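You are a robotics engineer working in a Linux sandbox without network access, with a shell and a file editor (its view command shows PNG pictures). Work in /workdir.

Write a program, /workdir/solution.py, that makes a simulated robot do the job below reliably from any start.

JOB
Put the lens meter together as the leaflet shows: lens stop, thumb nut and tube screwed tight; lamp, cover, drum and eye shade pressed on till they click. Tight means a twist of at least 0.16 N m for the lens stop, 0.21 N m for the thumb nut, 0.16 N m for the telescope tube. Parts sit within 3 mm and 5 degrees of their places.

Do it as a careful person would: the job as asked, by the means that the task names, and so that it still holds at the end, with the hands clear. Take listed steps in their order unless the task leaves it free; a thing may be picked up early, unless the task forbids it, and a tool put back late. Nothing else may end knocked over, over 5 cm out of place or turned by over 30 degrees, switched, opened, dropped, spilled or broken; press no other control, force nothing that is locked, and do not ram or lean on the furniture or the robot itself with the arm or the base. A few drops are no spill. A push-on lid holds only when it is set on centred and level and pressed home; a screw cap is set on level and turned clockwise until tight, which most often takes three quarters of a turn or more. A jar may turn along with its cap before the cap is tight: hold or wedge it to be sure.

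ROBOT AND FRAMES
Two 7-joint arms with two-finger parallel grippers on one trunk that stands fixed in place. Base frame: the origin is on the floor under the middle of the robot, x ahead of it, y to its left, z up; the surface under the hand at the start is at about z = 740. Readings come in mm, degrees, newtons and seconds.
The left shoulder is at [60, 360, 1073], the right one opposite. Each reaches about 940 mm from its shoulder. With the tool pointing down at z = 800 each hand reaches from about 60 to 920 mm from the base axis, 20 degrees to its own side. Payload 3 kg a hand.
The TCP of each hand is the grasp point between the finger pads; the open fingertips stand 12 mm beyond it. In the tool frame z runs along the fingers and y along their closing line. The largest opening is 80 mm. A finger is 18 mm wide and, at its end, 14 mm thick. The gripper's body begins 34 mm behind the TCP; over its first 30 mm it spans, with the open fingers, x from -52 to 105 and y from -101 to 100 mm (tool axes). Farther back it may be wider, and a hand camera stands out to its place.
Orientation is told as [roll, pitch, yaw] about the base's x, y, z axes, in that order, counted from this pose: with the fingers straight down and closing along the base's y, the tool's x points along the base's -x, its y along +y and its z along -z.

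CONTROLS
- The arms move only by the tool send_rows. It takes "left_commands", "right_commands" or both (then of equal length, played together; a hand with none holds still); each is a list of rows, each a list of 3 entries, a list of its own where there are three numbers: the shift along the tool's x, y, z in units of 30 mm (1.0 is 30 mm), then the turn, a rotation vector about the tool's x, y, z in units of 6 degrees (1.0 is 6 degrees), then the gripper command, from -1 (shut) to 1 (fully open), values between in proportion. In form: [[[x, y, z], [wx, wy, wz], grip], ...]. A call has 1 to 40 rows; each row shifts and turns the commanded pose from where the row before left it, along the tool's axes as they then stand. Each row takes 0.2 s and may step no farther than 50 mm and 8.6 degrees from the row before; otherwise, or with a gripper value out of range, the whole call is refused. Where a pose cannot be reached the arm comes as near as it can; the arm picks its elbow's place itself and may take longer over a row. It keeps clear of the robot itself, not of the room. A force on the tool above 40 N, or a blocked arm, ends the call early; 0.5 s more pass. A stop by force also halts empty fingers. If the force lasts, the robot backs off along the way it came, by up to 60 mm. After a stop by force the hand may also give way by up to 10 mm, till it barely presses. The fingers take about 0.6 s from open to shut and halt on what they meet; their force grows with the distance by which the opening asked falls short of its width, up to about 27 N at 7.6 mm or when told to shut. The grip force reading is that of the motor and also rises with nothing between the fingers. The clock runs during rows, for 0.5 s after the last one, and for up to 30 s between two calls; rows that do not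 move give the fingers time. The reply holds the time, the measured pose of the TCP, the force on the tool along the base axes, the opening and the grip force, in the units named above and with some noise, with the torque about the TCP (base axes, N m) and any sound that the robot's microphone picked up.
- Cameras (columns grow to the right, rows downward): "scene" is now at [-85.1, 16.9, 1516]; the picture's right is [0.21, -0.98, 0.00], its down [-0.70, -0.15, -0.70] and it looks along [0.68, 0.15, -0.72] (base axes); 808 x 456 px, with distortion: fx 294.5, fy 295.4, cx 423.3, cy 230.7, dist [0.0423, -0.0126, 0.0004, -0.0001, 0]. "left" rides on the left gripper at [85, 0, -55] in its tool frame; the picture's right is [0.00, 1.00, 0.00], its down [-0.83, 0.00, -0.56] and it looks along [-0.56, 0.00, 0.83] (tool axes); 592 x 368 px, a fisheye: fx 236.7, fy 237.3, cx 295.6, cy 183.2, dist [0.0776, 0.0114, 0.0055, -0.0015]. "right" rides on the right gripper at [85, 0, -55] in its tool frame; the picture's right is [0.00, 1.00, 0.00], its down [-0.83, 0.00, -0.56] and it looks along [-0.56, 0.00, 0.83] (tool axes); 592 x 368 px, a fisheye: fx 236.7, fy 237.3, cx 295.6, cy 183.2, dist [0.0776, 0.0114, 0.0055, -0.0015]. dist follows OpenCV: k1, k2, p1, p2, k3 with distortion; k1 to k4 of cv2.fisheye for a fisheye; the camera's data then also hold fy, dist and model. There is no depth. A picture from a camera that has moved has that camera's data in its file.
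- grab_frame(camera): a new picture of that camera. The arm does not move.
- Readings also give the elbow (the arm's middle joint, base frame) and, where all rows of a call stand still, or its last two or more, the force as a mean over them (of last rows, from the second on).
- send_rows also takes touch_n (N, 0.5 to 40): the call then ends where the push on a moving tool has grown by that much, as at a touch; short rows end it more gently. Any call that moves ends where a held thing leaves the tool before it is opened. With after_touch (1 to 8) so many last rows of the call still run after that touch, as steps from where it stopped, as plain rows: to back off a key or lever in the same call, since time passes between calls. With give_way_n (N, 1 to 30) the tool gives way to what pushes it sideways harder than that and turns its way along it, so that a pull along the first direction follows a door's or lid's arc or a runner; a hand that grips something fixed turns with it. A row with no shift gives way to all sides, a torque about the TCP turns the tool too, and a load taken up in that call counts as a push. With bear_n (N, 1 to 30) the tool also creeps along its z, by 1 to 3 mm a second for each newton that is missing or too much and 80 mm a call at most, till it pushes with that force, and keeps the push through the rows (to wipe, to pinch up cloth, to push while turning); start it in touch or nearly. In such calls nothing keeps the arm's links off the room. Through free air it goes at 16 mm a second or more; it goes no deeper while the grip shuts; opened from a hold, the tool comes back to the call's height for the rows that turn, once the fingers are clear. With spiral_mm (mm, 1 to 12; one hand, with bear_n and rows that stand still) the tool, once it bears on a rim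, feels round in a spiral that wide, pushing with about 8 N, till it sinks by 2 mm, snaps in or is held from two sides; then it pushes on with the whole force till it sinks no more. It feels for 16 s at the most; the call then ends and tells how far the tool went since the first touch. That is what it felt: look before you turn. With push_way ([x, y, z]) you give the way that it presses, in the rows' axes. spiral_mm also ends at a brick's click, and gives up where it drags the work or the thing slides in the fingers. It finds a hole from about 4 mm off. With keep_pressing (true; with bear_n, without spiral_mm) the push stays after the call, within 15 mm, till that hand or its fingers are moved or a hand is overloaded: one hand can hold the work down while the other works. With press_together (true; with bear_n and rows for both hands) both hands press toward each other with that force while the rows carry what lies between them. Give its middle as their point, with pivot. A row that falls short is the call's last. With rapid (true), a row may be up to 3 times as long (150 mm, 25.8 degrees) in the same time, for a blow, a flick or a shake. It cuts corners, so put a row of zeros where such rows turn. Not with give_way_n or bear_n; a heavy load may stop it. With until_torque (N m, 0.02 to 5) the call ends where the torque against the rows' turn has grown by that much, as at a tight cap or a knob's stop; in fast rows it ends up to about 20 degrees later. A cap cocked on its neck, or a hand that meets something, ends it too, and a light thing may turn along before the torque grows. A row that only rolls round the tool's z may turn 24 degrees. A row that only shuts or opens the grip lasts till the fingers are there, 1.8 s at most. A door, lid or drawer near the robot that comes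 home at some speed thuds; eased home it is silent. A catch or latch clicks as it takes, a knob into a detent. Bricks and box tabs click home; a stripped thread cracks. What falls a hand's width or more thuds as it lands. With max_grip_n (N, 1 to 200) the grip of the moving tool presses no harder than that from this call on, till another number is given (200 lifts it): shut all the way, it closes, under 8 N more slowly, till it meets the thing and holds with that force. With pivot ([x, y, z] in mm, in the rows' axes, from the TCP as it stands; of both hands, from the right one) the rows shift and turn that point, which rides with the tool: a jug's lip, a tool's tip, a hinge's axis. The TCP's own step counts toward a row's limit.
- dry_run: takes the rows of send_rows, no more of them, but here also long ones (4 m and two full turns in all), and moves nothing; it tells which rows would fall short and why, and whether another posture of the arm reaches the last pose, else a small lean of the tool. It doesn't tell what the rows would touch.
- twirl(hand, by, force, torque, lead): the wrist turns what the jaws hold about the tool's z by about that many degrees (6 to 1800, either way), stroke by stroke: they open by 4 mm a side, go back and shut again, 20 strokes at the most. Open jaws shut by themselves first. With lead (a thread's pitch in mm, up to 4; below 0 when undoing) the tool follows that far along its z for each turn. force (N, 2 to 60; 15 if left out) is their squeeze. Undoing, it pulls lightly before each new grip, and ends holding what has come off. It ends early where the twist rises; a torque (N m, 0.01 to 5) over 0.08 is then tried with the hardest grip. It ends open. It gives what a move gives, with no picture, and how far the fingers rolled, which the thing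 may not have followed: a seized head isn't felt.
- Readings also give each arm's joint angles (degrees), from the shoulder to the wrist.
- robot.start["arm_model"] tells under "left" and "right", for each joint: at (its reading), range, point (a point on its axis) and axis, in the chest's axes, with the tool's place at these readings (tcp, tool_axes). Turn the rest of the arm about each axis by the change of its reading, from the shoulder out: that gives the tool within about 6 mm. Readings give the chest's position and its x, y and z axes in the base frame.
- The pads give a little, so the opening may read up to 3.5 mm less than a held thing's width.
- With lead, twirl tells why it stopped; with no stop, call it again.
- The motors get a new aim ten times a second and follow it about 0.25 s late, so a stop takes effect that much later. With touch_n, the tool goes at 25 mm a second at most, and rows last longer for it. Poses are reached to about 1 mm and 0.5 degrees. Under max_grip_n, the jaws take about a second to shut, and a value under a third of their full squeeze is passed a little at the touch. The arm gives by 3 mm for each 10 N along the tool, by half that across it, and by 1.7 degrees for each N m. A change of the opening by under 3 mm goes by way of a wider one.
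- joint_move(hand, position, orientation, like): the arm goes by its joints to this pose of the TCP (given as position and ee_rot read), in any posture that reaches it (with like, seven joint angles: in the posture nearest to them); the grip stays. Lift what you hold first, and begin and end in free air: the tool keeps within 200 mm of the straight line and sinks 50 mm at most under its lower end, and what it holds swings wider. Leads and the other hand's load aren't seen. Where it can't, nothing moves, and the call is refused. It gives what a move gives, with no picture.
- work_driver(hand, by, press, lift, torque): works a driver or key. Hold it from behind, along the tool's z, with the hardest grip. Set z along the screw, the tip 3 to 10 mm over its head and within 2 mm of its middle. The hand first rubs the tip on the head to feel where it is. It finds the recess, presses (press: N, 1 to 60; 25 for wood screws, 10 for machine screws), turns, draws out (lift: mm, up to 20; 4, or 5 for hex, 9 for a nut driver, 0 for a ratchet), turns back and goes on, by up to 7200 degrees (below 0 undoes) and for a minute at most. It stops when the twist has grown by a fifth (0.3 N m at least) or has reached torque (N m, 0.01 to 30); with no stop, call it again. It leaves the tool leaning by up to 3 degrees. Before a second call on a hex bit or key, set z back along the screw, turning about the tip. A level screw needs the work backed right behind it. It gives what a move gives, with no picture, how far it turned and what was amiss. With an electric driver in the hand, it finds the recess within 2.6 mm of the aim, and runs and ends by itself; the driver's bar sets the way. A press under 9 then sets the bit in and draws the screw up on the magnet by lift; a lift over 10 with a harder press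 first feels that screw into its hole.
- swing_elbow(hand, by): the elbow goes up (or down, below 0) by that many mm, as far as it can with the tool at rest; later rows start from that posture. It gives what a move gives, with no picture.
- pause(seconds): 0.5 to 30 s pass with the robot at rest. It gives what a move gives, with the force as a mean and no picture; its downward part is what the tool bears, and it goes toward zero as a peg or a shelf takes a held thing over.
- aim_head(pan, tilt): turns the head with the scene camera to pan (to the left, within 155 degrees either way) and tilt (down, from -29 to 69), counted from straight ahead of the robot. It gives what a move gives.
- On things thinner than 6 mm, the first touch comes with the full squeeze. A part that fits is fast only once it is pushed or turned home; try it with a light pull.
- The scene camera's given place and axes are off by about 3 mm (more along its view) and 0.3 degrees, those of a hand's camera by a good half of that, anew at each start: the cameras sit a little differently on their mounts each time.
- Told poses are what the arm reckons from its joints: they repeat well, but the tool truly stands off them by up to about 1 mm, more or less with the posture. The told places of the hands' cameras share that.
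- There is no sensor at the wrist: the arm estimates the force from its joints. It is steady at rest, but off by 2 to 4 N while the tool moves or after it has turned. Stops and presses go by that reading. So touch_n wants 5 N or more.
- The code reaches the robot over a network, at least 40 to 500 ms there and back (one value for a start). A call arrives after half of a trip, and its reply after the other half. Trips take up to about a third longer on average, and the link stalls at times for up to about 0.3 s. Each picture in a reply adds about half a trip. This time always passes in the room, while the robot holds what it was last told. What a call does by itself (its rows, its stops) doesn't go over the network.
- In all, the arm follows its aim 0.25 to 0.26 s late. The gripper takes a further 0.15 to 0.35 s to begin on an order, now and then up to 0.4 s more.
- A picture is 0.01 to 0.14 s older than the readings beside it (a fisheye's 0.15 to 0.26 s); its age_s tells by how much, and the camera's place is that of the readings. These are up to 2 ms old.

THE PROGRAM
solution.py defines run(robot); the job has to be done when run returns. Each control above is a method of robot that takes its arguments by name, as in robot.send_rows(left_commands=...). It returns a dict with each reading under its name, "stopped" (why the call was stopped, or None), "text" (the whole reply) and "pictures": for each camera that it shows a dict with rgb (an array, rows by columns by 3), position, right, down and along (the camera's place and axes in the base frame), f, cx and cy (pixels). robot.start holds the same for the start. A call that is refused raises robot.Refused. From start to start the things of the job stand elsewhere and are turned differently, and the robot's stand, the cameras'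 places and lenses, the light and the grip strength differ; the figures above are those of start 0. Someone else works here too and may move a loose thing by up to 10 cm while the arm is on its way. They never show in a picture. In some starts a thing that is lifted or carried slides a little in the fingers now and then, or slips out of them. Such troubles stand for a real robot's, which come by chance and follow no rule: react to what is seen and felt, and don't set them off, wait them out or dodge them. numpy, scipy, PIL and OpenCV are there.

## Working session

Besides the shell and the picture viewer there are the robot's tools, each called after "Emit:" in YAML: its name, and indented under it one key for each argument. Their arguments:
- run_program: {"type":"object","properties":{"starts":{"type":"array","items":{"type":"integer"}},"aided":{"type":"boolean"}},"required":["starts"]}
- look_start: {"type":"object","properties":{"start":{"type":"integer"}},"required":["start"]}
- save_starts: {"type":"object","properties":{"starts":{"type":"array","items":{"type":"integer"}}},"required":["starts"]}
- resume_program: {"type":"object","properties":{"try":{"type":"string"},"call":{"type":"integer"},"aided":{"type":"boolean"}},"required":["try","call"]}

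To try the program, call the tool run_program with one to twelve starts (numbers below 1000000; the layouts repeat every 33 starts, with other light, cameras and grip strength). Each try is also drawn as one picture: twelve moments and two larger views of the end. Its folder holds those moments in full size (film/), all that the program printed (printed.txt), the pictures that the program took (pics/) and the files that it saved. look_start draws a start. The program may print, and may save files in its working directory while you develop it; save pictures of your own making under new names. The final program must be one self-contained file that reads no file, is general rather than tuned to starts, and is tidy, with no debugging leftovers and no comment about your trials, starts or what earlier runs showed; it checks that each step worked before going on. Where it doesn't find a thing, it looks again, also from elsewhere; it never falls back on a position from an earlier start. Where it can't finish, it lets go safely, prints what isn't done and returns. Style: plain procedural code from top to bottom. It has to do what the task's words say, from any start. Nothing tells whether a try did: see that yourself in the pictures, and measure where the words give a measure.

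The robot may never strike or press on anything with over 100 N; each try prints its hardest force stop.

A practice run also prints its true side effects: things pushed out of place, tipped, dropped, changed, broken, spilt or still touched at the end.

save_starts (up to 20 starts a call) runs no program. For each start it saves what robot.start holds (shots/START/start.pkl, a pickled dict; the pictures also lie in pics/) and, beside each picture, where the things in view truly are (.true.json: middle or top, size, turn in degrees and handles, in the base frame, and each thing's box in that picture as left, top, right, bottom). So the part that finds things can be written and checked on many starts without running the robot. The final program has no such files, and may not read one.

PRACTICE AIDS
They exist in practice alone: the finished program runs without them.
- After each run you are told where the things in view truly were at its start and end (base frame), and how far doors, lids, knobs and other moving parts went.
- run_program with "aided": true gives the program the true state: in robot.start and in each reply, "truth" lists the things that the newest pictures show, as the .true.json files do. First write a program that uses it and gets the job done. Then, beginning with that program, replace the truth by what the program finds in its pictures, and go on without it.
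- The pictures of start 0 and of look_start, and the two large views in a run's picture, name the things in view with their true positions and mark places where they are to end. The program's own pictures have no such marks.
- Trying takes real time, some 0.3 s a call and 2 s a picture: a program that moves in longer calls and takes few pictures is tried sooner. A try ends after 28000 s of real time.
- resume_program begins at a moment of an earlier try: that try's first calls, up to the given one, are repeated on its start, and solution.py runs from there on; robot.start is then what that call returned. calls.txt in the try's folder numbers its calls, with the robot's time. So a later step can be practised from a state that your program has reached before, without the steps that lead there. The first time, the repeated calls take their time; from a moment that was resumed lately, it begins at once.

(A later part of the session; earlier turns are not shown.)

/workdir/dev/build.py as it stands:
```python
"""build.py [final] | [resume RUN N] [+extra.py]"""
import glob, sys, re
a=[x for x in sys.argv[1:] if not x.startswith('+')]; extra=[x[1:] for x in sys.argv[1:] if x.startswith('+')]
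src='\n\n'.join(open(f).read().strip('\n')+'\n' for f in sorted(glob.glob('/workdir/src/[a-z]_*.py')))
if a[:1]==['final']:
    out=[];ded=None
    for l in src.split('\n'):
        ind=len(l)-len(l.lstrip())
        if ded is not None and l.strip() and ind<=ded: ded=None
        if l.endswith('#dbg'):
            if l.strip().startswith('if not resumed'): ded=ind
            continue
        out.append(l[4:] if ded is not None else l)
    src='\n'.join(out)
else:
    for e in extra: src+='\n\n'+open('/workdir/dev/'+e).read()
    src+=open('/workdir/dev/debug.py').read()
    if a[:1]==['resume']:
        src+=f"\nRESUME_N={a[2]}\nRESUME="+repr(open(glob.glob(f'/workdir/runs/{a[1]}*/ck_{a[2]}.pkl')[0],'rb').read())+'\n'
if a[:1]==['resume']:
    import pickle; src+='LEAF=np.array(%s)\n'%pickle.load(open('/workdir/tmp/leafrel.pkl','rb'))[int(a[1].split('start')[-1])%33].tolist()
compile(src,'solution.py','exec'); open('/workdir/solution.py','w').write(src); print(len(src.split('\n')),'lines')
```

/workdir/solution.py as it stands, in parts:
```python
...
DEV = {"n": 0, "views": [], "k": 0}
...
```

```bash
cd /workdir && python dev/build.py final && python dev/lint.py; awk 'length>120' solution.py | wc -l; grep -n "^# ------" solution.py; sed -n 188,600p solution.py
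```

```text
2134 lines
unused run
ask UNDEFINED {'refusal'}
views_from UNDEFINED {'setback'}
assemble UNDEFINED {'setback'}
run UNDEFINED {'setback'}
blank runs 0 words []
0
13:# ---------------------------------------------------------------- shapes
140:# ---------------------------------------------------------------- poses
188:# ---------------------------------------------------------------- cameras
242:# ---------------------------------------------------------------- what a shape looks like
370:# ---------------------------------------------------------------- fitting shapes to pictures
421:# ---------------------------------------------------------------- colours
485:# ---------------------------------------------------------------- finding things
793:# ---------------------------------------------------------------- room for the hand
888:# ---------------------------------------------------------------- reach of the arms
979:# ---------------------------------------------------------------- moving
1203:# ---------------------------------------------------------------- the leaflet's steps
1298:# ---------------------------------------------------------------- choosing grips
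1461:# ---------------------------------------------------------------- getting at a hemmed-in part
1506:# ---------------------------------------------------------------- looking over the bench
1731:# ---------------------------------------------------------------- picking up and laying down
1816:# ---------------------------------------------------------------- putting in place
1914:# ---------------------------------------------------------------- screwing tight
2004:# ---------------------------------------------------------------- the job
# ---------------------------------------------------------------- cameras


def told_pose(picture):
    pose = shift(*picture["position"])
    u, _, v = np.linalg.svd(np.array([picture["right"], picture["down"], picture["along"]]).T)
    pose[:3, :3] = u @ v
    return pose


def make_view(name, picture, tool_pose, width):
    """A picture, with the pose and the finger opening of the tool that carries the camera."""
    return dict(picture, name=name, tool=tool_pose, width=width, rgb=np.float32(picture["rgb"]))


def eye_pose(view):
    return view["tool"] @ NOW["mount"][view["name"]]


def to_pixels(view, points):
    x, y, z = np.moveaxis(carry(inverse(eye_pose(view)), points), -1, 0)
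    k = view["dist"]
    r = np.hypot(x, y) + 1e-9
    if view["model"] == "fisheye":
        t = np.minimum(np.arctan2(r, z), 1.7)
        bent = t * np.polyval([k[3], k[2], k[1], k[0], 1], t * t)
    else:
        t = np.minimum(r / np.maximum(z, 1e-3), 2.0)
        bent = t * np.polyval([k[4], k[1], k[0], 1], t * t)
    return np.stack([x * bent / r * view["f"] + view["cx"], y * bent / r * view["fy"] + view["cy"]], -1)


def to_rays(view, pixels):
    """Directions of a hand camera's pixels in the base frame."""
    flat = (np.asarray(pixels, float) - [view["cx"], view["cy"]]) / [view["f"], view["fy"]]
    k = view["dist"]
    known = np.linspace(0, 1.7, 600)
    t = np.interp(np.linalg.norm(flat, axis=-1, keepdims=True),
                  known * np.polyval([k[3], k[2], k[1], k[0], 1], known ** 2), known)
    return np.concatenate([unit(flat) * np.sin(t), np.cos(t)], -1) @ eye_pose(view)[:3, :3].T


def in_picture(view, pixels):
    height, width = view["rgb"].shape[:2]
    u, v = pixels[..., 0], pixels[..., 1]
    inside = (u > 3) & (u < width - 4) & (v > 3) & (v < height - 4)
    return inside & (np.hypot(u - view["cx"], v - view["cy"]) < 0.485 * width)


def sample(image, pixels, how=cv2.INTER_LINEAR):
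    pixels = np.float32(pixels)
    return cv2.remap(image, pixels[..., 0], pixels[..., 1], how)


# ---------------------------------------------------------------- what a shape looks like


def span(solid, eye, rays):
    """Distances at which rays from the eye enter and leave a solid."""
    _, x, y, a, b, bottom, top, _ = solid
    swell = 0.03 if hollow(solid) else -0.03
    start = eye - [x, y, (bottom + top) / 2]
    rays = rays + 1e-9
    axes = [0, 1, 2] if square(solid) else [2]
    half = np.array([a, b, top - bottom])[axes] / 2 + swell
    one, two = (-half - start[axes]) / rays[:, axes], (half - start[axes]) / rays[:, axes]
    enter, leave = np.minimum(one, two).max(1), np.maximum(one, two).min(1)
    if square(solid):
        return enter, leave
    growth = (b - a) / (top - bottom) * rays[:, 2]
    radius = (a + b) / 2 + swell + (b - a) / (top - bottom) * start[2]
    qa = rays[:, 0] ** 2 + rays[:, 1] ** 2 - growth ** 2
    qb = rays[:, :2] @ start[:2] - radius * growth
    root = qb ** 2 - qa * (start[:2] @ start[:2] - radius ** 2)
    reach = np.sqrt(np.maximum(root, 0))
    near = np.where((qa < 0) & (growth < 0), -np.inf, (-qb - reach) / qa)
    far = np.where((qa < 0) & (growth > 0), np.inf, (-qb + reach) / qa)
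    return np.maximum(enter, near), np.minimum(leave, far)


def cast(solids, pose, eye, rays):
    """For each ray: how far it gets into a shape's space, and which solid stops it."""
    eye, rays = carry(inverse(pose), eye), rays @ pose[:3, :3]
    depth, which = np.full(len(rays), np.inf), np.full(len(rays), -1)
    holes = []
    for i in reversed(range(len(solids))):
        enter, leave = span(solids[i], eye, rays)
        if hollow(solids[i]):
            holes = [(i, enter, leave)] + (holes if holes and holes[0][0] == i + 1 else [])
        elif np.any(enter < leave):
            met = np.full(len(rays), i)
            for j, opens, ends in holes:
                through = (opens <= enter) & (enter < ends)
                enter, met = np.where(through, ends, enter), np.where(through, j, met)
            nearer = (enter < leave) & (enter > 0) & (enter < depth)
            depth, which = np.where(nearer, enter, depth), np.where(nearer, met, which)
    return depth, which


def line_points(start, end, step):
    start, end = np.array(start, float), np.array(end, float)
    count = max(1, int(np.linalg.norm(end - start) / step))
    along = (np.arange(count)[:, None] + 0.5) / count
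    return np.c_[start + along * (end - start), np.tile(unit(end - start), (count, 1))]


def creases(solids, step):
    """Points along a shape's sharp edges, each followed by the edge's direction."""
    key = (tuple(solids), step)
    if key not in NOW["creases"]:
        found = []
        for solid in solids:
            _, x, y, a, b, bottom, top, _ = solid
            levels = [(b, top), (a, bottom)] if top - bottom > 1 else [(b, top)]
            if square(solid):
                ends = [(x + i * a / 2, y + j * b / 2) for i, j in ((-1, -1), (1, -1), (1, 1), (-1, 1))]
                for one, two in zip(ends, ends[1:] + ends[:1]):
                    found += [line_points((*one, z), (*two, z), step) for _, z in levels]
                    if top - bottom > 5:
                        found.append(line_points((*one, bottom), (*one, top), step))
                continue
            for radius, z in levels:
                t = np.linspace(0, 2 * np.pi, max(8, int(6.3 * radius / step)), endpoint=False)
                found.append(np.c_[x + radius * np.cos(t), y + radius * np.sin(t), z + 0 * t,
                                   -np.sin(t), np.cos(t), 0 * t])
        NOW["creases"][key] = np.unique(np.vstack(found), axis=0)
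    return NOW["creases"][key]


def flanks(solids, eye, step):
    """Like creases, for the lines where round solids turn away from the eye."""
    found = []
    for solid in solids:
        form, x, y, a, b, bottom, top, _ = solid
        east, north, up = eye - [x, y, bottom]
        lean = (a + (b - a) / (top - bottom) * up) / (np.hypot(east, north) + 1e-9)
        if form == "cone" and abs(lean) < 1:
            for side in (-1, 1):
                t = np.arctan2(north, east) + side * np.arccos(lean)
                found.append(line_points((x + a * np.cos(t), y + a * np.sin(t), bottom),
                                         (x + b * np.cos(t), y + b * np.sin(t), top), step))
    return found


def own_hand(view):
    """The hand as far as it hides things from its own camera."""
    solids = [("box", 0, 0, 50, 206, -110, -33, None)]
    for side in (-1, 1):
        solids.append(("box", 0, side * (view["width"] / 2 + 7.5), 20, 17, -12, 13, None))
        solids.append(("box", 0, side * (view["width"] / 2 + 17), 23, 22, -35, -6, None))
    return solids, view["tool"]


def unhidden(view, points, screens):
    """Which points the camera sees past the screens, a list of (solids, pose)."""
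    eye = eye_pose(view)[:3, 3]
    distance = np.linalg.norm(points - eye, axis=1)
    seen = in_picture(view, to_pixels(view, points))
    for solids, pose in screens:
        if seen.any():
            seen[seen] = cast(solids, pose, eye, unit(points[seen] - eye))[0] > distance[seen] - 0.4
    return seen


def outline(view, solids, pose, screens):
    """The edge points of a shape that a view shows, their pixels and their normals there.

    The last result is the share of the edges that the screens leave in sight.
    """
    eye = carry(inverse(pose), eye_pose(view)[:3, 3])
    step = float(np.clip(round(np.linalg.norm(eye) / 110), 1, 4))
    edges = np.vstack([creases(solids, step)] + flanks(solids, eye, step))
    distance = np.linalg.norm(edges[:, :3] - eye, axis=1)
    edges = edges[cast(solids, np.eye(4), eye, unit(edges[:, :3] - eye))[0] > distance - 0.4]
    seen = unhidden(view, carry(pose, edges[:, :3]), screens)
    edges = edges[seen]
    points = carry(pose, edges[:, :3])
    pixels = to_pixels(view, points)
    along = unit(to_pixels(view, carry(pose, edges[:, :3] + 0.1 * edges[:, 3:])) - pixels)
    return points, pixels, along[:, ::-1] * [-1, 1], seen.sum() / max(1, len(seen))


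# ---------------------------------------------------------------- fitting shapes to pictures


def nearest_edges(view, pixels, normals, reach):
    """Offset along each normal to the picture's edge there, and that edge's strength from 0 to 1."""
    steps = np.arange(-reach - 1, reach + 1.1, 0.25)
    lines = pixels[:, None] + normals[:, None] * steps[:, None]
    sideways = (normals[:, ::-1] * [-1, 1])[:, None]
    colours = sum(sample(view["rgb"], lines + side * sideways, cv2.INTER_CUBIC) for side in (-1, 0, 1)) / 3
    change = np.linalg.norm(colours[:, 6:] - colours[:, :-6], axis=2)
    before, here, after = change[:, :-2], change[:, 1:-1], change[:, 2:]
    steps = steps[4:-4]
    merit = ((here >= before) & (here > after)) * here * np.exp(-1.4 * (steps / reach) ** 2)
    at = np.arange(len(pixels)), merit.argmax(1)
    fine = 0.125 * (before[at] - after[at]) / (before[at] - 2 * here[at] + after[at] - 1e-6)
    strength = np.clip((here[at] - 9) / 30, 0, 1) * (merit[at] > 0)
    return steps[at[1]] + np.clip(fine, -0.2, 0.2), strength


def edge_pulls(view, solids, pose, screens, reach, frame):
    """Normal equations for the shift and turn, in the frame's axes, that lays a shape on its picture."""
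    points, pixels, normals, _ = outline(view, solids, pose, screens)
    if not len(points):
        return np.zeros((6, 6)), np.zeros(6), np.zeros(0)
    offsets, strength = nearest_edges(view, pixels, normals, reach)
    slopes = np.stack([((to_pixels(view, points + 0.05 * axis) - pixels) * normals).sum(1) / 0.05
                       for axis in frame[:3, :3].T], 1)
    slopes = np.c_[slopes, np.radians(np.cross(carry(inverse(frame), points), slopes))]
    weights = strength / (1 + (offsets / max(0.4, 0.7 * reach - 0.9)) ** 2)
    weighted = slopes.T * weights
    return weighted @ slopes, weighted @ offsets, np.minimum(1, 2 * strength) * (abs(offsets) < 0.9)


def fit(solids, pose, views, slack, reaches, frame=None, screens=()):
    """Lay a shape on the edges in the views; give its pose and the share of its edges found.

    slack tells how far it may shift along and turn about the axes of the frame.
    """
    frame = shift(*pose[:3, 3]) if frame is None else frame
    stiffness = np.diag(1 / np.maximum(slack, 1e-4) ** 2)
    moved, fitted, found = np.zeros(6), pose, []
    for reach in reaches:
        matrix, vector, found = stiffness.copy(), -stiffness @ moved, [np.zeros(1)]
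        for view in views:
            pulls = edge_pulls(view, solids, fitted, [own_hand(view), *screens], reach, frame)
            matrix, vector, found = matrix + pulls[0], vector + pulls[1], found + [pulls[2]]
        moved += np.linalg.solve(matrix, vector)
        fitted = frame @ shift(*moved[:3]) @ turn(*moved[3:]) @ inverse(frame) @ pose
    return fitted, np.concatenate(found).mean()


# ---------------------------------------------------------------- colours

# Log brightness against the mat and its spread; red over green and blue over
# yellow; the spread of these two along and across the hue.
PAINTS = {
    "mat": (-0.1, 0.25, -0.09, 0.14, 0.05, 0.035),
    "cream": (0.25, 0.3, 0.02, -0.09, 0.028, 0.018),
    "white": (0.45, 0.22, 0.0, -0.01, 0.022, 0.02),
    "steel": (-0.1, 0.4, -0.01, 0.03, 0.08, 0.035),
    "black": (-1.2, 0.33, -0.02, 0.05, 0.13, 0.07),
    "brass": (-0.2, 0.5, 0.17, -0.7, 0.24, 0.07),
    "yellow": (0.0, 0.45, 0.14, -0.92, 0.25, 0.07),
    "orange": (-0.2, 0.4, 0.53, -0.84, 0.22, 0.08),
    "red": (-0.4, 0.35, 0.82, -0.42, 0.27, 0.1),
    "purple": (-0.3, 0.35, 0.37, 0.47, 0.17, 0.08),
    "blue": (-0.45, 0.4, -0.36, 0.7, 0.18, 0.09),
    "teal": (-0.4, 0.45, -0.6, 0.35, 0.17, 0.08),
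    "green": (-0.7, 0.55, -0.45, -0.1, 0.15, 0.14),
}


def tones(view):
    logs = np.log(cv2.GaussianBlur(view["rgb"], (0, 0), 0.7) + 10)
    return logs @ np.float32([[1 / 3, 1, -0.5], [1 / 3, -1, -0.5], [1 / 3, 0, 1]])


def likeness(view, paint):
    """For each pixel, from 0 to 1, how much it looks like the paint."""
    if paint not in view:
        light, light_spread, red, blue, along, across = PAINTS[paint]
        hue = unit(np.array([red, blue]))
        scale = np.float32([[1 / light_spread, 0, 0], [0, *hue / along], [0, *hue[::-1] * [-1, 1] / across]])
        off = (tones(view) - np.float32(NOW["cast"][view["name"]] + [light, red, blue])) @ scale.T
        view[paint] = 1 / (1 + ((off ** 2).sum(2) / 5) ** 2)
    return view[paint]


def edge_maps(view):
    """For eight directions of the normal, how much each pixel looks like an edge."""
    if "edges" not in view:
        logs = np.log(cv2.GaussianBlur(view["rgb"], (0, 0), 0.8) + 40)
        east, south = cv2.Sobel(logs, -1, 1, 0) / 8, cv2.Sobel(logs, -1, 0, 1) / 8
        slope = [np.linalg.norm(east * float(np.cos(t)) + south * float(np.sin(t)), axis=2)
                 for t in np.arange(8) * np.pi / 8]
        clear = np.maximum(np.array(slope) - 1.5 * np.roll(slope, 4, 0), 0)
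        view["edges"] = np.uint8(255 * np.minimum(1, 1.25 * clear / (clear + 0.03)))
    return view["edges"]


def lattice(xs, ys, z=0.0):
    return np.stack(np.broadcast_arrays(*np.meshgrid(xs, ys, indexing="ij"), z), -1).astype(float)


def learn_cast(views):
    """Take each camera's brightness and colour cast from how it shows the mat."""
    points = carry(NOW["mat"], lattice(np.arange(-140, 141, 10), np.arange(-330, 331, 10))).reshape(-1, 3)
    for name in {view["name"] for view in views}:
        seen = [sample(tones(view), to_pixels(view, points)[None])[0][unhidden(view, points, [own_hand(view)])]
                for view in views if view["name"] == name]
        seen = np.vstack(seen)
        bluer = seen[seen[:, 2] > np.percentile(seen[:, 2], 75) - 0.07]
        NOW["cast"][name] = np.median(bluer, 0) - [0, *PAINTS["mat"][2:4]]


# ---------------------------------------------------------------- finding things

# Patches by which a thing is first noticed: paint, middle, least and most area.
MARKS = {
    "base": [("black", (-43, -69, 43), 200, 1600), ("blue", (-43, -69, 55), 400, 2900)],
    "lamp": [("green", (0, 0, 19), 60, 500)],
    "battery": [("green", (0, 0, 14), 60, 750), ("brass", (0, 0, 41), 70, 520)],
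    "wheel": [("white", (0, 0, 8), 500, 3000)],
    "cover": [("blue", (0, 0, 11), 400, 2900)],
    "drum": [("orange", (0, 0, 10), 300, 1600)],
    "stop": [("black", (0, 0, 20), 400, 2200)],
    "table": [("teal", (0, 0, 9), 200, 3500)],
    "pad": [("purple", (0, 0, 14), 150, 1200)],
    "arm": [("yellow", (0, -28, 8), 500, 2700)],
    "pin": [("red", (0, 0, 19), 35, 330)],
    "bridge": [("cream", (0, -22, 16), 1500, 8000), ("black", (0, 0, 25), 15, 110)],
    "tube": [("black", (0, 0, 44), 100, 600), ("brass", (0, 0, 3), 60, 600)],
    "nut": [("brass", (0, 0, 10), 250, 1200), ("yellow", (0, 0, 10), 250, 1200)],
    "eyepiece": [("blue", (0, 0, 20), 100, 1300)],
    "shade": [("black", (0, 0, 8), 300, 1800)],
}


def find_mat(views):
    """The pose of the blue work mat, or None."""
    points = lattice(np.arange(100, 1200, 5), np.arange(-1000, 1000, 5), TABLE_Z)
    blue = np.zeros(points.shape[:2], np.float32)
    for view in views:
        tone, pixels = tones(view), to_pixels(view, points)
        grey = np.median(tone[tone[..., 0] > np.percentile(tone[..., 0], 45)], 0)
        light, red, bluish = np.moveaxis(sample(tone, pixels) - grey, -1, 0)
        like = (light > -0.8) & (red < -0.03) & (bluish > 0.09) & (bluish < 0.4) & in_picture(view, pixels)
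        blue = np.maximum(blue, like)
    best, pose = 0.3, None
    for yaw in range(-44, 45, 2):
        x, y, _ = np.moveaxis(abs(carry(turn(z=-yaw), lattice(*[np.arange(-400, 401, 5)] * 2))), -1, 0)
        inside, around = (x <= 150) & (y <= 340), (x <= 180) & (y <= 370)
        cover = cv2.filter2D(blue, -1, np.float32(2.0 * inside - around) / inside.sum())
        if cover.max() > best:
            best, pose = cover.max(), shift(*points.reshape(-1, 3)[cover.argmax()]) @ turn(z=yaw)
    return pose


def solids_of(kind):
    """A thing's solids; those of the base take in all that sits on it."""
    fitted = NOW["fitted"] if kind == "base" else []
    return SHAPES[kind] + [(s[0], s[1] + x, s[2] + y, s[3], s[4], s[5] + z, s[6] + z, s[7])
                           for part, (x, y, z) in fitted for s in SHAPES[part]]


def corners(kind):
    return creases([solid for solid in SHAPES[kind] if not hollow(solid)], 2.0)[:, :3]


def middle(kind):
    solids = [solid for solid in SHAPES[kind] if not hollow(solid)]
    weights = [s[3] * s[4] * (s[6] - s[5]) * (1 if square(s) else np.pi) * (1 + (s[7] == "brass")) for s in solids]
    return np.average([(s[1], s[2], (s[5] + s[6]) / 2) for s in solids], 0, weights)


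def rests(kind):
    """The poses in which a part can lie on a level surface at z = 0, upright first."""
    planes, centre = ConvexHull(corners(kind)).equations, middle(kind)
    downs, poses = [np.array([0, 0, -1.0])], [np.eye(4)]
    for plane in planes[np.argsort(-planes[:, :3] @ centre - planes[:, 3])]:
        foot = centre - (plane[:3] @ centre + plane[3]) * plane[:3]
        down = np.array([np.hypot(*plane[:2]), 0, plane[2]]) if kind in ROUND else plane[:3]
        if (planes[:, :3] @ foot + planes[:, 3]).max() < 0.05 and max(np.dot(downs, down)) < 0.9:
            axis = unit(np.cross(down, [0, 0, -1]) + [0, 1e-6, 0])
            downs.append(down)
            poses.append(shift(z=-plane[3]) @ turn(*axis * np.degrees(np.arccos(np.clip(-down[2], -1, 1)))))
    return poses


def nearest_rest(kind, pose):
    return max(rests(kind), key=lambda rest: rest[2, :3] @ pose[2, :3])


def match(view, kind, pose, screens, moves):
    """How well the view shows the thing at the pose shifted by each move, and how much of it is in sight."""
    solids, screens, eye = solids_of(kind), [own_hand(view), *screens], eye_pose(view)[:3, 3]
    if kind == "finger pads":
        screens = []
    points, pixels, normals, share = outline(view, solids, pose, screens)
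    if share < 0.2 or len(points) < 8:
        return np.zeros(len(moves)), 0.0

    def moved(points):
        at = to_pixels(view, points)
        slopes = np.stack([to_pixels(view, points + axis) - at for axis in np.eye(3)])
        at = np.rint(at + np.tensordot(moves, slopes, 1)).astype(int)
        return at[..., 1].clip(0, view["rgb"].shape[0] - 1), at[..., 0].clip(0, view["rgb"].shape[1] - 1)

    ways = np.rint(np.arctan2(normals[:, 1], normals[:, 0]) * 8 / np.pi).astype(int) % 8
    edges = edge_maps(view)[(ways, *moved(points))].mean(1) / 255
    low, high = pixels.min(0), pixels.max(0)
    step = max(1.0, np.sqrt(np.prod(high - low)) / 20)
    rim = int(np.ceil(2.5 / step)) + 1
    area = lattice(*[np.arange(a - rim * step, b + rim * step, step) for a, b in zip(low, high)])
    rays = to_rays(view, area[..., :2].reshape(-1, 2))
    depth, which = cast(solids, pose, eye, rays)
    surface = eye + rays * np.where(which < 0, np.linalg.norm(points.mean(0) - eye), depth)[:, None]
    seen = unhidden(view, surface, screens)
    paints = np.array([solid[7] or "" for solid in solids] + [""])[which]
    inside = [likeness(view, paint)[moved(surface[seen & (paints == paint)])] for paint in set(paints[seen]) - {""}]
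    shape = np.uint8(which >= 0).reshape(area.shape[:2])
    beyond = cv2.dilate(shape, None, iterations=rim) > cv2.dilate(shape, None, iterations=rim - 1)
    beyond = beyond.ravel() & seen
    if not inside or not beyond.any():
        return np.zeros(len(moves)), 0.0
    spill = likeness(view, MARKS[kind][0][0] if kind in MARKS else solids[0][7])[moved(surface[beyond])].mean(1)
    return np.sqrt(edges * np.hstack(inside).mean(1)) * (1 - 0.7 * spill), share


def evidence(views, kind, pose, screens):
    """How well the views show the thing at the pose, by its colours and by how exactly its edges lie."""
```

```bash
cd /workdir && sed -n 600,965p solution.py
```

```text
    """How well the views show the thing at the pose, by its colours and by how exactly its edges lie."""
    edges = fit(solids_of(kind), pose, views, [0.3, 0.3, 0, 0, 0, 0], (1.5, 1.5), screens=screens)[1]
    return (best_match(views, kind, [pose], screens, spread(0.6, 3))[0] + edges) / 2


def presence(view, kind, pose, screens):
    """How well one view shows the thing at the pose; 1 if too little of that place is in sight to tell."""
    scores, share = match(view, kind, pose, screens, spread(0.6, 3))
    return max(scores.max(), evidence([view], kind, pose, screens)) if share else 1.0


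def nearest_views(views, point, screens, count):
    views = [view for view in views if unhidden(view, point[None], [own_hand(view), *screens])[0]]
    return sorted(views, key=lambda view: np.linalg.norm(eye_pose(view)[:3, 3] - point))[:count]


def spread(reach, count=11, heights=(0,)):
    """Shifts by up to reach along x and y, at each of the heights."""
    return np.array(list(itertools.product(*[np.linspace(-reach, reach, count)] * 2, heights)))


def best_match(views, kind, poses, screens, moves):
    """The best score and pose among the poses, each shifted by each of the moves."""
    best = 0.0, poses[0]
    for pose in poses:
        results = [match(view, kind, pose, screens, moves) for view in views]
        scores = sum(score * share for score, share in results) / max(0.8, sum(share for _, share in results))
        if np.max(scores) > best[0]:
            best = scores.max(), shift(*moves[scores.argmax()]) @ pose
    return best


def spun(pose, point, angle):
    """The pose turned about the vertical through a point."""
    return shift(*point) @ turn(z=angle) @ shift(*-np.asarray(point)) @ pose


def on_bench(point):
    x, y, _ = carry(inverse(NOW["mat"]), point)
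    behind = [carry(inverse(foot), point) for foot in NOW["leaflets"]]
    return -210 < x < WALL and -620 < y < 560 and not any(back > 0 and abs(side) < 205 for back, side, _ in behind)


def noticed(views, kind, rest, screens, within):
    """Places of the patches that could be marks of the thing lying in a rest, with their views and marks."""
    found = []
    for paint, mark, least, most in MARKS[kind]:
        for view, level in itertools.product(views, (0.5, 0.75)):
            _, _, sizes, centres = cv2.connectedComponentsWithStats(np.uint8(likeness(view, paint) > level))
            eye, rays = eye_pose(view)[:3, 3], to_rays(view, centres)
            depth = (carry(rest, mark)[2] - eye[2]) / np.minimum(rays[:, 2], -1e-3)
            places, areas = eye + rays * depth[:, None], sizes[:, 4] * (depth / view["f"]) ** 2
            likely = (areas > least) & (areas < most) & (sizes[:, 4] > 6) & (depth < 520)
            for i in np.flatnonzero(likely & unhidden(view, places, [own_hand(view), *screens])):
                if within(places[i]):
                    found.append((depth[i], places[i], view, mark))
    kept = []
    for _, place, view, mark in sorted(found, key=lambda entry: entry[0]):
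        if all(np.linalg.norm(place - other[0]) > 6 or mark != other[2] for other in kept):
            kept.append((place, view, mark))
    return kept


def even(kind, pose):
    """Whether a thing in this pose looks the same from all sides."""
    return kind in ROUND and abs(pose[2, 2]) > 0.99


def refined(views, kind, pose, screens, reach=7):
    """The score and the pose of a thing that lies about at the pose."""
    centre, yaws = carry(pose, middle(kind)), [0] if even(kind, pose) else range(-8, 9, 2)
    near = nearest_views(views, centre, screens, 3) or views[-1:]
    pose = best_match(near, kind, [spun(pose, centre, yaw) for yaw in yaws], screens, spread(reach))[1]
    slack = [3, 3, 0, 0, 0, 0 if even(kind, pose) else 4]
    pose = fit(solids_of(kind), pose, near, slack, (3, 2, 1.5), shift(*centre), screens)[0]
    return best_match(near, kind, [pose], screens, spread(0.5, 5))[0], pose


def candidates(views, kind, poses, screens, within=on_bench):
    """Scores and poses of what looks like the thing in one of the resting poses."""
    found = []
    for rest in poses:
        rough, kept = [], []
        for place, view, mark in noticed(views, kind, rest, screens, within):
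            pose = shift(*place - carry(rest, mark)) @ rest
            tries = [spun(pose, place, yaw) for yaw in range(0, 1 if even(kind, rest) else 360, 12)]
            rough.append(best_match([view], kind, tries, screens, spread(9)))
        for score, pose in sorted(rough, key=lambda entry: -entry[0])[:10]:
            if score > 0.3 and not any(np.all(np.less(apart(pose, other), (5, 15))) for other in kept):
                kept.append(pose)
        found += [refined(views, kind, pose, screens) for pose in kept]
    return found


def crossings(views, kind, screens, within):
    """Places, at any height, where two views show a patch that could be a mark of the thing; each with its mark."""
    found = []
    for (paint, mark, least, most), view, level in itertools.product(MARKS[kind], views, (0.4, 0.7)):
        _, _, sizes, centres = cv2.connectedComponentsWithStats(np.uint8(likeness(view, paint) > level))
        eye, rays = eye_pose(view)[:3, 3], to_rays(view, centres)
        depths = (TABLE_Z + np.arange(3, 170, 1.5) - eye[2]) / np.minimum(rays[:, 2:], -0.1)
        places, areas = eye + rays[:, None] * depths[..., None], sizes[:, 4:] * (depths / view["f"]) ** 2
        known = np.min([cast(solids, pose, eye, rays)[0] for solids, pose in [own_hand(view), *screens]], 0)
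        support = sum(sample(cv2.GaussianBlur(likeness(other, paint), (0, 0), 0.6 * np.sqrt(least)),
                             to_pixels(other, places)) for other in views if other is not view)
        support = support * (areas > 0.6 * least) * (areas < most) * (depths < known[:, None] - 4)
        for row, weights in zip(places, support):
            if weights.max() > 0.35 and within(row[weights.argmax()]):
                found.append((weights.max(), np.average(row, 0, weights > 0.85 * weights.max()), mark))
    groups = []
    for _, place, mark in sorted(found, key=lambda entry: -entry[0]):
        near = [places for places, other in groups if other == mark and np.linalg.norm(place - places[0]) < 14]
        if near:
            near[0].append(place)
        else:
            groups.append(([place], mark))
    return [(np.median(places, 0), mark) for places, mark in sorted(groups, key=lambda group: -len(group[0]))[:3]]


def attitudes(kind):
    """Turns that between them come within about 15 degrees of any in which a thing may lie."""
    rolls = [0] if kind in ROUND else np.arange(0, 360 if kind in LOPSIDED else 180, 22.5)
    return [turn(z=yaw) @ turn(y=tilt) @ turn(z=roll) for tilt in np.arange(0, 181, 22.5) for roll in rolls
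            for yaw in np.linspace(0, 360, int(16 * np.sin(np.radians(tilt))) + 2)[1:]]


def freed(views, kind, pose, screens, reaches):
    """The pose fitted with no surface taken for granted."""
    frame = shift(*carry(pose, middle(kind)))
    return fit(SHAPES[kind], pose, views, [4, 4, 4, 12, 12, 12], reaches, frame, screens)[0]


def tumbled(views, kind, screens, within):
    """Poses of what looks like the thing, lying at any height and in any way."""
    found, moves = [], spread(6, 5, np.linspace(-6, 6, 5))
    for place, mark in crossings(views, kind, screens, within):
        poses = [shift(*place) @ attitude @ shift(*np.negative(mark)) for attitude in attitudes(kind)]
        for some, count in ((nearest_views(views, place, screens, 1), len(poses) // 4), (views, 12)):
            rough = [best_match(some, kind, [pose], screens, moves) for pose in poses]
            order = np.argsort([-score for score, _ in rough])[:count]
            poses = [poses[i] for i in order]
        found += [freed(views, kind, rough[i][1], screens, (9, 7, 5, 4)) for i in order if rough[i][0] > 0.2]
    return found


def ticks(views, pose, height):
    """How plainly the wheel's rim shows ticks at this height."""
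    t = np.radians(np.arange(360))
    ring, total = carry(pose, np.c_[28 * np.cos(t), 28 * np.sin(t), height + 0 * t]), 0.0
    for view in views:
        light = sample(tones(view), to_pixels(view, ring)[None])[0, :, 0]
        facing = (unit(eye_pose(view)[:3, 3] - ring) * unit(ring - ring.mean(0))).sum(1)
        seen = unhidden(view, ring, [own_hand(view), *standing()]) & (facing > 0.3)
        total += abs(2 * light - np.roll(light, 4) - np.roll(light, -4))[seen].sum()
    return total


def side_shown(views, kind, pose):
    """For a part whose outline is the same upside down: how much speaks for this side being up."""
    if kind == "wheel":
        return ticks(views, pose, 3) * (1 + 0.15 * pose[2, 2])
    if kind == "table":
        return pose[2, 2]
    return sum((edge_pulls(view, SHAPES[kind], pose, [own_hand(view), *standing()], 1.5, pose)[2] - 0.25).sum()
               for view in views)


def settled(views, kind, pose):
    """A freely fitted pose with the right side up, evened out if the part lies about flat."""
    if kind in ("wheel", "cover", "drum", "table"):
        pose = max(pose, pose @ shift(*2 * middle(kind)) @ turn(y=180), key=lambda one: side_shown(views, kind, one))
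    if kind in ROUND:
        pose = pose @ turn(z=np.degrees(np.arctan2(-pose[2, 1], -pose[2, 0])))
    tilt = np.cross(pose[2, :3], nearest_rest(kind, pose)[2, :3])
    if np.linalg.norm(np.cross(corners(kind) - middle(kind), tilt), axis=1).max() < 3:
        pose = pose @ shift(*middle(kind)) @ turn(*-np.degrees(tilt)) @ shift(*-middle(kind))
    height = carry(pose, corners(kind))[:, 2].min() - TABLE_Z
    return shift(z=-height if height < 2 else DECK - height if abs(height - DECK + 1) < 3 else 1) @ pose


def calibrate(views):
    """Correct a hand camera's told place by where its pictures show the open fingers."""
    hand = views[0]["name"]
    moves = spread(4.5, 19, np.linspace(-4.5, 4.5, 19))
    scores = sum(match(view, "finger pads", view["tool"], [], moves @ view["tool"][:3, :3].T)[0] for view in views)
    off = moves[scores.argmax()]
    for reach in (2, 1.5, 1.5, 1.5):
        pulls = [edge_pulls(view, SHAPES["finger pads"], view["tool"] @ shift(*off), [], reach, view["tool"])
                 for view in views]
        off = off + np.linalg.solve(sum(p[0] for p in pulls)[:3, :3] + np.eye(3), sum(p[1] for p in pulls)[:3])
    NOW["mount"][hand] = shift(*-off) @ NOW["mount"][hand]


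# ---------------------------------------------------------------- room for the hand

MARGINS = (1, 2, 4, 7, 11, 16)


def standing(but=None):
    """The meter and the loose parts, as a list of (solids, pose)."""
    loose = [(SHAPES[part["kind"]], part["pose"]) for part in NOW["loose"] if part is not but]
    return loose + ([(solids_of("base"), NOW["base"])] if NOW["base"] is not None else [])


def fittings():
    """The bench and all on it that is no part of the meter, likewise."""
    return [] if NOW["mat"] is None else [(FIXTURES, NOW["mat"]), *[(STAND, foot) for foot in NOW["leaflets"]]]


def forget(part):
    """Strike a part from the loose ones, and keep a trace of where it was."""
    NOW["loose"] = [other for other in NOW["loose"] if other is not part]
    NOW["traces"].insert(0, (part["kind"], carry(part["pose"], middle(part["kind"]))))


def slices(solid):
    """A solid that narrows toward its top, cut into layers."""
    form, x, y, a, b, bottom, top, paint = solid
    if form != "cone" or a <= b:
        return [solid]
    radii, levels = np.linspace(a, b, 6), np.linspace(bottom, top, 6)
    return [(form, x, y, *radii[i:i + 2], *levels[i:i + 2], paint) for i in range(5)]


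def height_maps(things):
    """Maps of how high things stand, widened by each of the margins."""
    layers = [carry(pose, creases([layer], max(1.0, layer[3] / 50))[:, :3])
              for solids, pose in things for solid in solids if not hollow(solid) for layer in slices(solid)]
    heights = np.zeros((1300, 2200), np.float32)
    for points in sorted(layers, key=lambda points: points[:, 2].max()):
        hull = cv2.convexHull(np.int32(np.rint(points[:, 1::-1] + [1100, 0])))
        cv2.fillConvexPoly(heights, hull, points[:, 2].max())
    maps = []
    for growth in np.diff((0, *MARGINS)):
        heights = cv2.dilate(heights, cv2.getStructuringElement(cv2.MORPH_ELLIPSE, (2 * growth + 1,) * 2))
        maps.append(heights)
    return maps


def relief(but=None):
    return height_maps(fittings() + standing(but))


def skin(solids, step):
    """Points all over the faces of boxes."""
    found = []
    for _, x, y, a, b, bottom, top, _ in solids:
        ends = (x - a / 2, x + a / 2), (y - b / 2, y + b / 2), (bottom, top)
        points = np.stack(np.meshgrid(*[np.linspace(*end, int(np.ptp(end) / step) + 2) for end in ends]), -1)
        outer = np.ones(points.shape[:3], bool)
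        outer[1:-1, 1:-1, 1:-1] = False
        found.append(points[outer])
    return np.vstack(found)


def fingers(opening):
    return skin([("box", 0, side * (opening + thick) / 2, wide, thick, back, front, None) for side in (-1, 1)
                 for wide, thick, back, front in ((18, 14, 2, 12), (19, 18, -10, 2), (20, 22, -20, -10),
                                                  (21, 26.5, -34, -20))], 5)


def cells(points):
    return np.int32(points[..., 0] + 0.5).clip(0, 1299), np.int32(points[..., 1] + 1100.5).clip(0, 2199)


def sunk(heights, poses, points):
    """For each pose, how far the points that ride with it reach down into a height map."""
    depths = []
    for some in np.array_split(np.float32(poses), len(poses) // 50 + 1):
        carried = (some[:, :3, :3] @ np.float32(points).T + some[:, :3, 3:]).swapaxes(1, 2)
        depths.append((heights[cells(carried)] - carried[..., 2]).max(1))
    return np.concatenate(depths)


def crowding(maps, poses, opening):
    """For each tool pose, a cost that grows as the hand nears things; infinite where it meets them."""
    body, tips = skin(HAND, 7), fingers(opening)
    cost = np.zeros(len(poses))
    near_tips = near_body = np.arange(len(poses))
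    for heights, margin, tip_cost, body_cost in zip(maps[::-1], MARGINS[::-1], (0.05, 0.1, 0.4, 1.2, 3, np.inf),
                                                    (0.2, 0.4, 1, 3, 8, np.inf)):
        near_tips, near_body = [some[sunk(heights, poses[some], points) > -clear]
                                for some, points, clear in ((near_tips, tips, 1), (near_body, body, margin))]
        cost[near_tips] += tip_cost
        cost[near_body] += body_cost
    return cost


# ---------------------------------------------------------------- reach of the arms


def yaw_of(poses):
    """The turn of a tool about the vertical, told by its closing line."""
    return np.degrees(np.arctan2(-poses[..., 0, 1], poses[..., 1, 1]))


def wrapped(angles):
    return (angles + 180) % 360 - 180


def side_of(hand):
    return 1 if hand == "left" else -1


def shoulder(hand):
    return carry(NOW["chest"], NOW["arms"][hand]["point"][0])


def bearing(hand, poses):
    away = poses[..., :3, 3] - shoulder(hand)
    return np.degrees(np.arctan2(away[..., 1], away[..., 0]))


def wound(hand, poses):
    """The yaw of tool poses, counted so that the wrist can turn straight from one to another."""
    middle_yaw = bearing(hand, poses) - 45 * side_of(hand)
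    return middle_yaw + wrapped(yaw_of(poses) - middle_yaw)


def chain(hand, angles):
    """For rows of joint angles: the joints' points, their axes and the tool's pose."""
    arm = NOW["arms"][hand]
    pose, points, axes = np.tile(NOW["chest"], (len(angles), 1, 1)), [], []
    for change, point, axis in zip((angles - arm["at"]).T, arm["point"], arm["axis"]):
        points.append(pose[:, :3, :3] @ point + pose[:, :3, 3])
        axes.append(pose[:, :3, :3] @ axis)
        step = np.tile(np.eye(4), (len(angles), 1, 1))
        step[:, :3, :3] = Rotation.from_rotvec(np.outer(change, axis), degrees=True).as_matrix()
        step[:, :3, 3] = point - step[:, :3, :3] @ point
        pose = pose @ step
    return np.stack(points, 1), np.stack(axes, 1), pose @ arm["tool"]


def postures(hand, poses):
    """Joint angles, elbow up, for tool poses, and whether each is reached."""
    limits, side = np.array(NOW["arms"][hand]["range"]).T, side_of(hand)
    angles = np.tile([0.0, 30, 0, 100, 0, 50, 0], (len(poses), 1))
    angles[:, 0] = -side * bearing(hand, poses)
    angles[:, 6] = side * (wound(hand, poses) - bearing(hand, poses))
    ease = np.array([1, 1, 0.35, 1, 1, 1, 1])
    for _ in range(14):
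        points, axes, tools = chain(hand, angles)
        turns = Rotation.from_matrix(poses[:, :3, :3] @ tools[:, :3, :3].swapaxes(1, 2)).as_rotvec()
        error = np.c_[(poses - tools)[:, :3, 3] / 300, turns]
        slopes = np.dstack([np.cross(axes, tools[:, None, :3, 3] - points) / 300, axes]) * ease[:, None]
        step = slopes @ np.linalg.solve(slopes.swapaxes(1, 2) @ slopes + 1e-3 * np.eye(6), error[..., None])
        step = np.degrees(step[..., 0]) * ease
        angles = np.clip(angles + step / np.maximum(1, abs(step).max(1, keepdims=True) / 20), *limits)
    return angles, abs(error).max(1) < 0.003


def strain(hand, maps, poses):
    """For each tool pose, a cost that grows near poses that failed and near the arm's limits; infinite beyond."""
    angles, reached = postures(hand, poses)
    low, high = np.array(NOW["arms"][hand]["range"]).T
    low[3] = 31
    spare = np.minimum(angles - low, high - angles)
    points = chain(hand, angles)[0]
    underside = 62 * unit(lattice(*[np.arange(-3, 4)] * 2, -2.5)).reshape(-1, 3)
    for share in (0, 0.2, 0.4, 0.6, 0.8):
        forearm = np.tile(np.eye(4), (len(poses), 1, 1))
        forearm[:, :3, 3] = points[:, 4] + share * (points[:, 3] - points[:, 4])
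        reached &= sunk(maps[-1], forearm, underside) < -8
    cost = (np.maximum(0, 1 - spare / 25) ** 2).sum(1) * 3 + (angles[:, 4] / 70) ** 2 + abs(angles[:, 6]) / 300
    cost += np.maximum(0, 20 - angles[:, 1]) / 20
    for failed in NOW["failed"][hand]:
```

```bash
cd /workdir && grep -v "#dbg" src/g_survey.py
```

```text
# ---------------------------------------------------------------- looking over the bench

# Spots of the mat, from left to right, over which a hand takes its first and its further pictures.
FIRST_SPOTS = [(-85, 270), (40, 200), (-85, 0), (40, -200), (-85, -290)]
FURTHER_SPOTS = [(0, 460), (-170, 330), (230, 230), (-170, 0), (170, 0), (120, -230), (-170, -330), (50, -480)]

# Spots of the meter that a hand looks at for a part that fell onto it.
METER_SPOTS = [(0, -48, 50), (-58, 45, 55), (58, 50, 55), (0, 35, 145)]


def wake(robot):
    """Note how the robot stands; give the views that it starts with."""
    start = robot.start
    chest = shift(*start["chest position"])
    chest[:3, :3] = np.array(start["chest axes"]).T
    NOW.update(robot=robot, reading=start, chest=chest, creases={}, cast={}, hand="left", load=None, heard="",
               mat=None, base=None, loose=[], traces=[], placed=None, fitted=[], undone=[],
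               opening={hand: 80 for hand in HANDS}, failed={hand: [] for hand in HANDS})
    NOW["aim"] = {hand: tool(hand) for hand in HANDS}
    NOW["arms"] = {hand: dict(start["arm_model"][hand], tool=inverse(chest) @ tool(hand)) for hand in HANDS}
    views = [make_view(name, picture, NOW["aim"].get(name, told_pose(picture)), 80)
             for name, picture in start["pictures"].items()]
    NOW["mount"] = {view["name"]: inverse(view["tool"]) @ told_pose(view) for view in views}
    return views


def head_views():
    """Pictures from the head to both sides, with the hands out of the way."""
    views = []
    for hand in HANDS:
        glide(hand, parking(hand))
    for pan in (30, -30, 0):
        call("aim_head", pan=pan, tilt=45)
        picture = ask("grab_frame", camera="scene")["pictures"]["scene"]
        views.append(make_view("scene", picture, told_pose(picture), 80))
    return views


def views_from(stands):
    """A picture from each of the hands and tool poses that can be reached."""
    views = []
    for hand, pose in stands:
        try:
            take_turn(hand)
            travel(hand, pose, 80)
            views.append(look(hand))
        except Setback as setback:
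            print(f"Setback: {setback}.")
            rise(hand, 40)
    return views


def overview():
    poses = [shift(*carry(NOW["mat"], (*spot, 250))) @ DOWN for spot in FIRST_SPOTS]
    lefts = np.clip(sum(pose[1, 3] > 0 for pose in poses), 1, len(poses) - 1)
    lifts = np.maximum(0, sunk(relief()[-1], np.array(poses), fingers(80)) + 30)
    return views_from((HANDS[int(i >= lefts)], shift(z=lifts[i]) @ pose) for i, pose in enumerate(poses))


def viewpoints(point, height, count):
    """Hands and tool poses, at least so high over a point, that show it from different sides."""
    maps, screens = relief(), standing()
    leans, lifts, yaws = np.array(list(itertools.product((0, -20, 20), (0, 50, 110), range(0, 360, 20)))).T
    poses = np.array([shift(*point) @ turn(z=yaw) @ turn(y=-lean) @ shift(z=height + lift) @ DOWN
                      for lean, lift, yaw in zip(leans, lifts, yaws)])
    rays = unit((poses @ NOW["mount"]["left"])[:, :3, 3] - point)
    hidden = np.any([cast(solids, pose, point, rays)[1] >= 0 for solids, pose in screens], 0)
    costs = np.array([trouble(hand, maps, poses, 80) for hand in HANDS])
    costs += 3 * crowding(maps, shift(z=-15) @ poses, 80) + lifts / 40 + abs(leans) / 20 + 30 * hidden
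    stands = []
    while len(stands) < count and costs.min() < (20 if stands else 50):
        hand, best = np.unravel_index(costs.argmin(), costs.shape)
        stands.append((HANDS[hand], poses[best]))
        costs += np.interp(abs(wrapped(yaws - yaws[best])), (0, 40, 100), (30, 6, 0))
        costs[1 - hand] += 4
    return sorted(stands, key=lambda stand: (stand[0], wound(*stand)))


def enclosed(solids, points):
    found = np.zeros(len(points), bool)
    for solid in solids:
        _, x, y, a, b, bottom, top, _ = solid
        east, north, up = abs(points - [x, y, (bottom + top) / 2]).T
        within = (east < a / 2) & (north < b / 2) if square(solid) else np.hypot(east, north) < (a + b) / 2
        found[within & (up < (top - bottom) / 2)] = not hollow(solid)
    return found


def taken(kind, pose):
    """Whether the room that a part needs at the pose is taken by the bench, the meter or a part already known."""
    low, high = corners(kind).min(0), corners(kind).max(0)
    points = np.array(list(itertools.product(*np.linspace(low + 1, high - 1, 12).T)))
    points = carry(pose, points[enclosed(SHAPES[kind], points)])
    return any(enclosed(solids, carry(inverse(at), points)).mean() > 0.2
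               for solids, at in [(FIXTURES[:2], NOW["mat"]), *standing()])


def wanted():
    """The kinds of the parts that are neither on the meter nor known to lie anywhere."""
    kinds = [kind for kind, _, _ in STEPS[len(NOW["fitted"]) + (NOW["placed"] is not None):]]
    for part in NOW["loose"]:
        kinds.remove(part["kind"])
    return kinds


def sightings(views, fallen, within=on_bench):
    """Score, kind and pose of what looks like a wanted part on the bench, upright or else fallen, best first."""
    found = []
    for kind in sorted(set(wanted())):
        poses = [shift(z=TABLE_Z) @ rest for rest in rests(kind)[:None if fallen else 1]]
        found += [(score, kind, pose) for score, pose in candidates(views, kind, poses, standing(), within)]
    return sorted(found, key=lambda entry: -entry[0])


def adopt(found, least):
    for score, kind, pose in sorted(found, key=lambda entry: -entry[0]):
        if score > least and kind in wanted() and not taken(kind, pose):
            NOW["loose"].append({"kind": kind, "pose": pose})


def close_sightings(views, point):
    """Like sightings, in close views around a point, for parts that lie in any way."""
    def within(place):
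        return on_bench(place) and np.linalg.norm((place - point)[:2]) < 100

    screens = standing()
    found = [(kind, pose) for score, kind, pose in sightings(views, True, within) if score > 0.3]
    askew = [(kind, pose) for kind in sorted(set(wanted())) for pose in tumbled(views, kind, screens, within)]
    found += [(kind, freed(views, kind, pose, screens, (5, 4, 3, 2, 1.5))) for kind, pose in found + askew]
    found = [(evidence(views, kind, pose, screens), kind, pose) for kind, pose in found]
    return [(score, kind, settled(views, kind, pose)) for score, kind, pose in found if score > 0.35]


def search(leads):
    """Look closely at each lead, a kind and a point, while that kind is wanted."""
    visited = []
    for kind, point in leads:
        if kind in wanted() and all(np.linalg.norm(point - old) > 45 for old in visited):
            visited.append(point)
            views = views_from(viewpoints(point, 100, 3))
            found = close_sightings(views, point)
            adopt(found, 0.48)


def hints(views):
    """The strong and the weak leads that the views give."""
    found = [(score, kind, carry(pose, middle(kind))) for score, kind, pose in sightings(views, True)
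             if score > 0.33 and not taken(kind, pose)]
    return [entry[1:] for entry in found if entry[0] > 0.5], [entry[1:] for entry in found if entry[0] <= 0.5][:5]


def further_views():
    points = carry(NOW["mat"], [(*spot, 20) for spot in FURTHER_SPOTS])
    stands = [stand for point in points for stand in viewpoints(point, 200, 1)]
    return views_from(sorted(stands, key=lambda stand: stand[0]))


def leaflet_in(views):
    """The pose in which the views show the foot of the meter's leaflet, or None."""
    poses = [NOW["leaflets"][0] @ turn(z=yaw) @ turn(y=27) for yaw in range(-8, 9, 2)]
    score, pose = best_match(views, "leaflet", poses, standing(), spread(75, 51))
    fits = [fit(SHAPES["leaflet"], shift(*NOW["mat"][:3, 0] * back) @ pose, views, [5, 5, 0, 0, 0, 2],
                (4, 3, 3, 2, 2, 1.5, 1.5), screens=standing()) for back in range(-12, 13, 2)]
    pose = max(fits, key=lambda entry: entry[1])[0]
    return pose @ turn(y=-27) if score > 0.35 else None


def base_in(views):
    """The pose in which the views show the base, or None."""
    found = [] if NOW["base"] is None else [refined(views, "base", NOW["base"], [])]
    if not found or found[0][0] < 0.5:
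        found += candidates(views, "base", [shift(z=TABLE_Z)], [])
    return max([(0.35, None), *found], key=lambda entry: entry[0])[1]


def locate(name, finder, views):
    """The pose that a finder gives for the views, or else for these and further ones."""
    pose = finder(views)
    if pose is None:
        pose = finder(views + further_views())
    if pose is None:
        raise Setback(f"the {name} is not in sight")
    return pose


def take_stock(views):
    """Check where the base and the loose parts are, and search for those that are missing."""
    NOW["base"] = locate("base", base_in, views)
    for part in list(NOW["loose"]):
        score, pose = refined(views, part["kind"], part["pose"], standing(but=part), 3)
        if score < 0.45 or apart(pose, part["pose"])[0] > 5:
            forget(part)
    strong, weak = hints(views)
    on_meter = [(kind, carry(NOW["base"], spot)) for kind in wanted() for spot in METER_SPOTS]
    search(strong + NOW["traces"] + weak + on_meter)
    if wanted():
        search(sum(hints(further_views()), []))


def note_mat(pose):
    NOW.update(mat=pose, leaflets=[pose @ shift(*foot) for foot in LEAFLETS])


def survey(views):
    """Find the mat, the base, the leaflet and the parts that stand ready."""
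    mat = find_mat(views)
    if mat is None:
        mat = find_mat(head_views())
    if mat is None:
        raise Setback("the work mat is not in sight")
    note_mat(mat)
    views = overview()
    if {view["name"] for view in views} != set(HANDS):
        raise Setback("the hands do not get over the mat")
    learn_cast(views)
    for hand in HANDS:
        calibrate([view for view in views if view["name"] == hand])
    note_mat(fit(SHAPES["mat"], mat, views, [20, 20, 0, 0, 0, 3], (12, 8, 8, 5, 5, 3, 2, 2))[0])
    NOW["base"] = locate("base", base_in, views)
    NOW["leaflets"][0] = locate("leaflet", leaflet_in, views)
    adopt(sightings(views, False), 0.5)
    if wanted():
        take_stock(views)
```

```bash
cd /workdir && cp solution.py tmp/final033.py && rm -rf tmp/src033 && cp -r src tmp/src033 && grep -c "dbg\|DEV" solution.py; cat dev/last.py; df -h /workdir | tail -1
```

```text
0
"""last.py PREFIX -> tmp/a.png: last hand picture of each run"""
import sys,glob,cv2,numpy as np
ims=[]
for d in sorted(glob.glob(f'/workdir/runs/{sys.argv[1]}_*')):
    f=sorted(glob.glob(d+'/pics/*.png'),key=lambda f:int(f.split('/')[-1].split('_')[0]))[-1]
    im=cv2.imread(f)[::-1,::-1][40:368,130:462].copy(); im=cv2.resize(im,None,fx=1.3,fy=1.3,interpolation=cv2.INTER_CUBIC)
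    cv2.putText(im,d.split('/')[-1]+' '+f.split('/')[-1],(4,16),0,0.5,(0,255,255),1); ims.append(im)
while len(ims)%4: ims.append(0*ims[0])
cv2.imwrite('/workdir/tmp/a.png',np.vstack([np.hstack(ims[i:i+4]) for i in range(0,len(ims),4)]))
/dev/vda        252G   12G   71G  14% /
```

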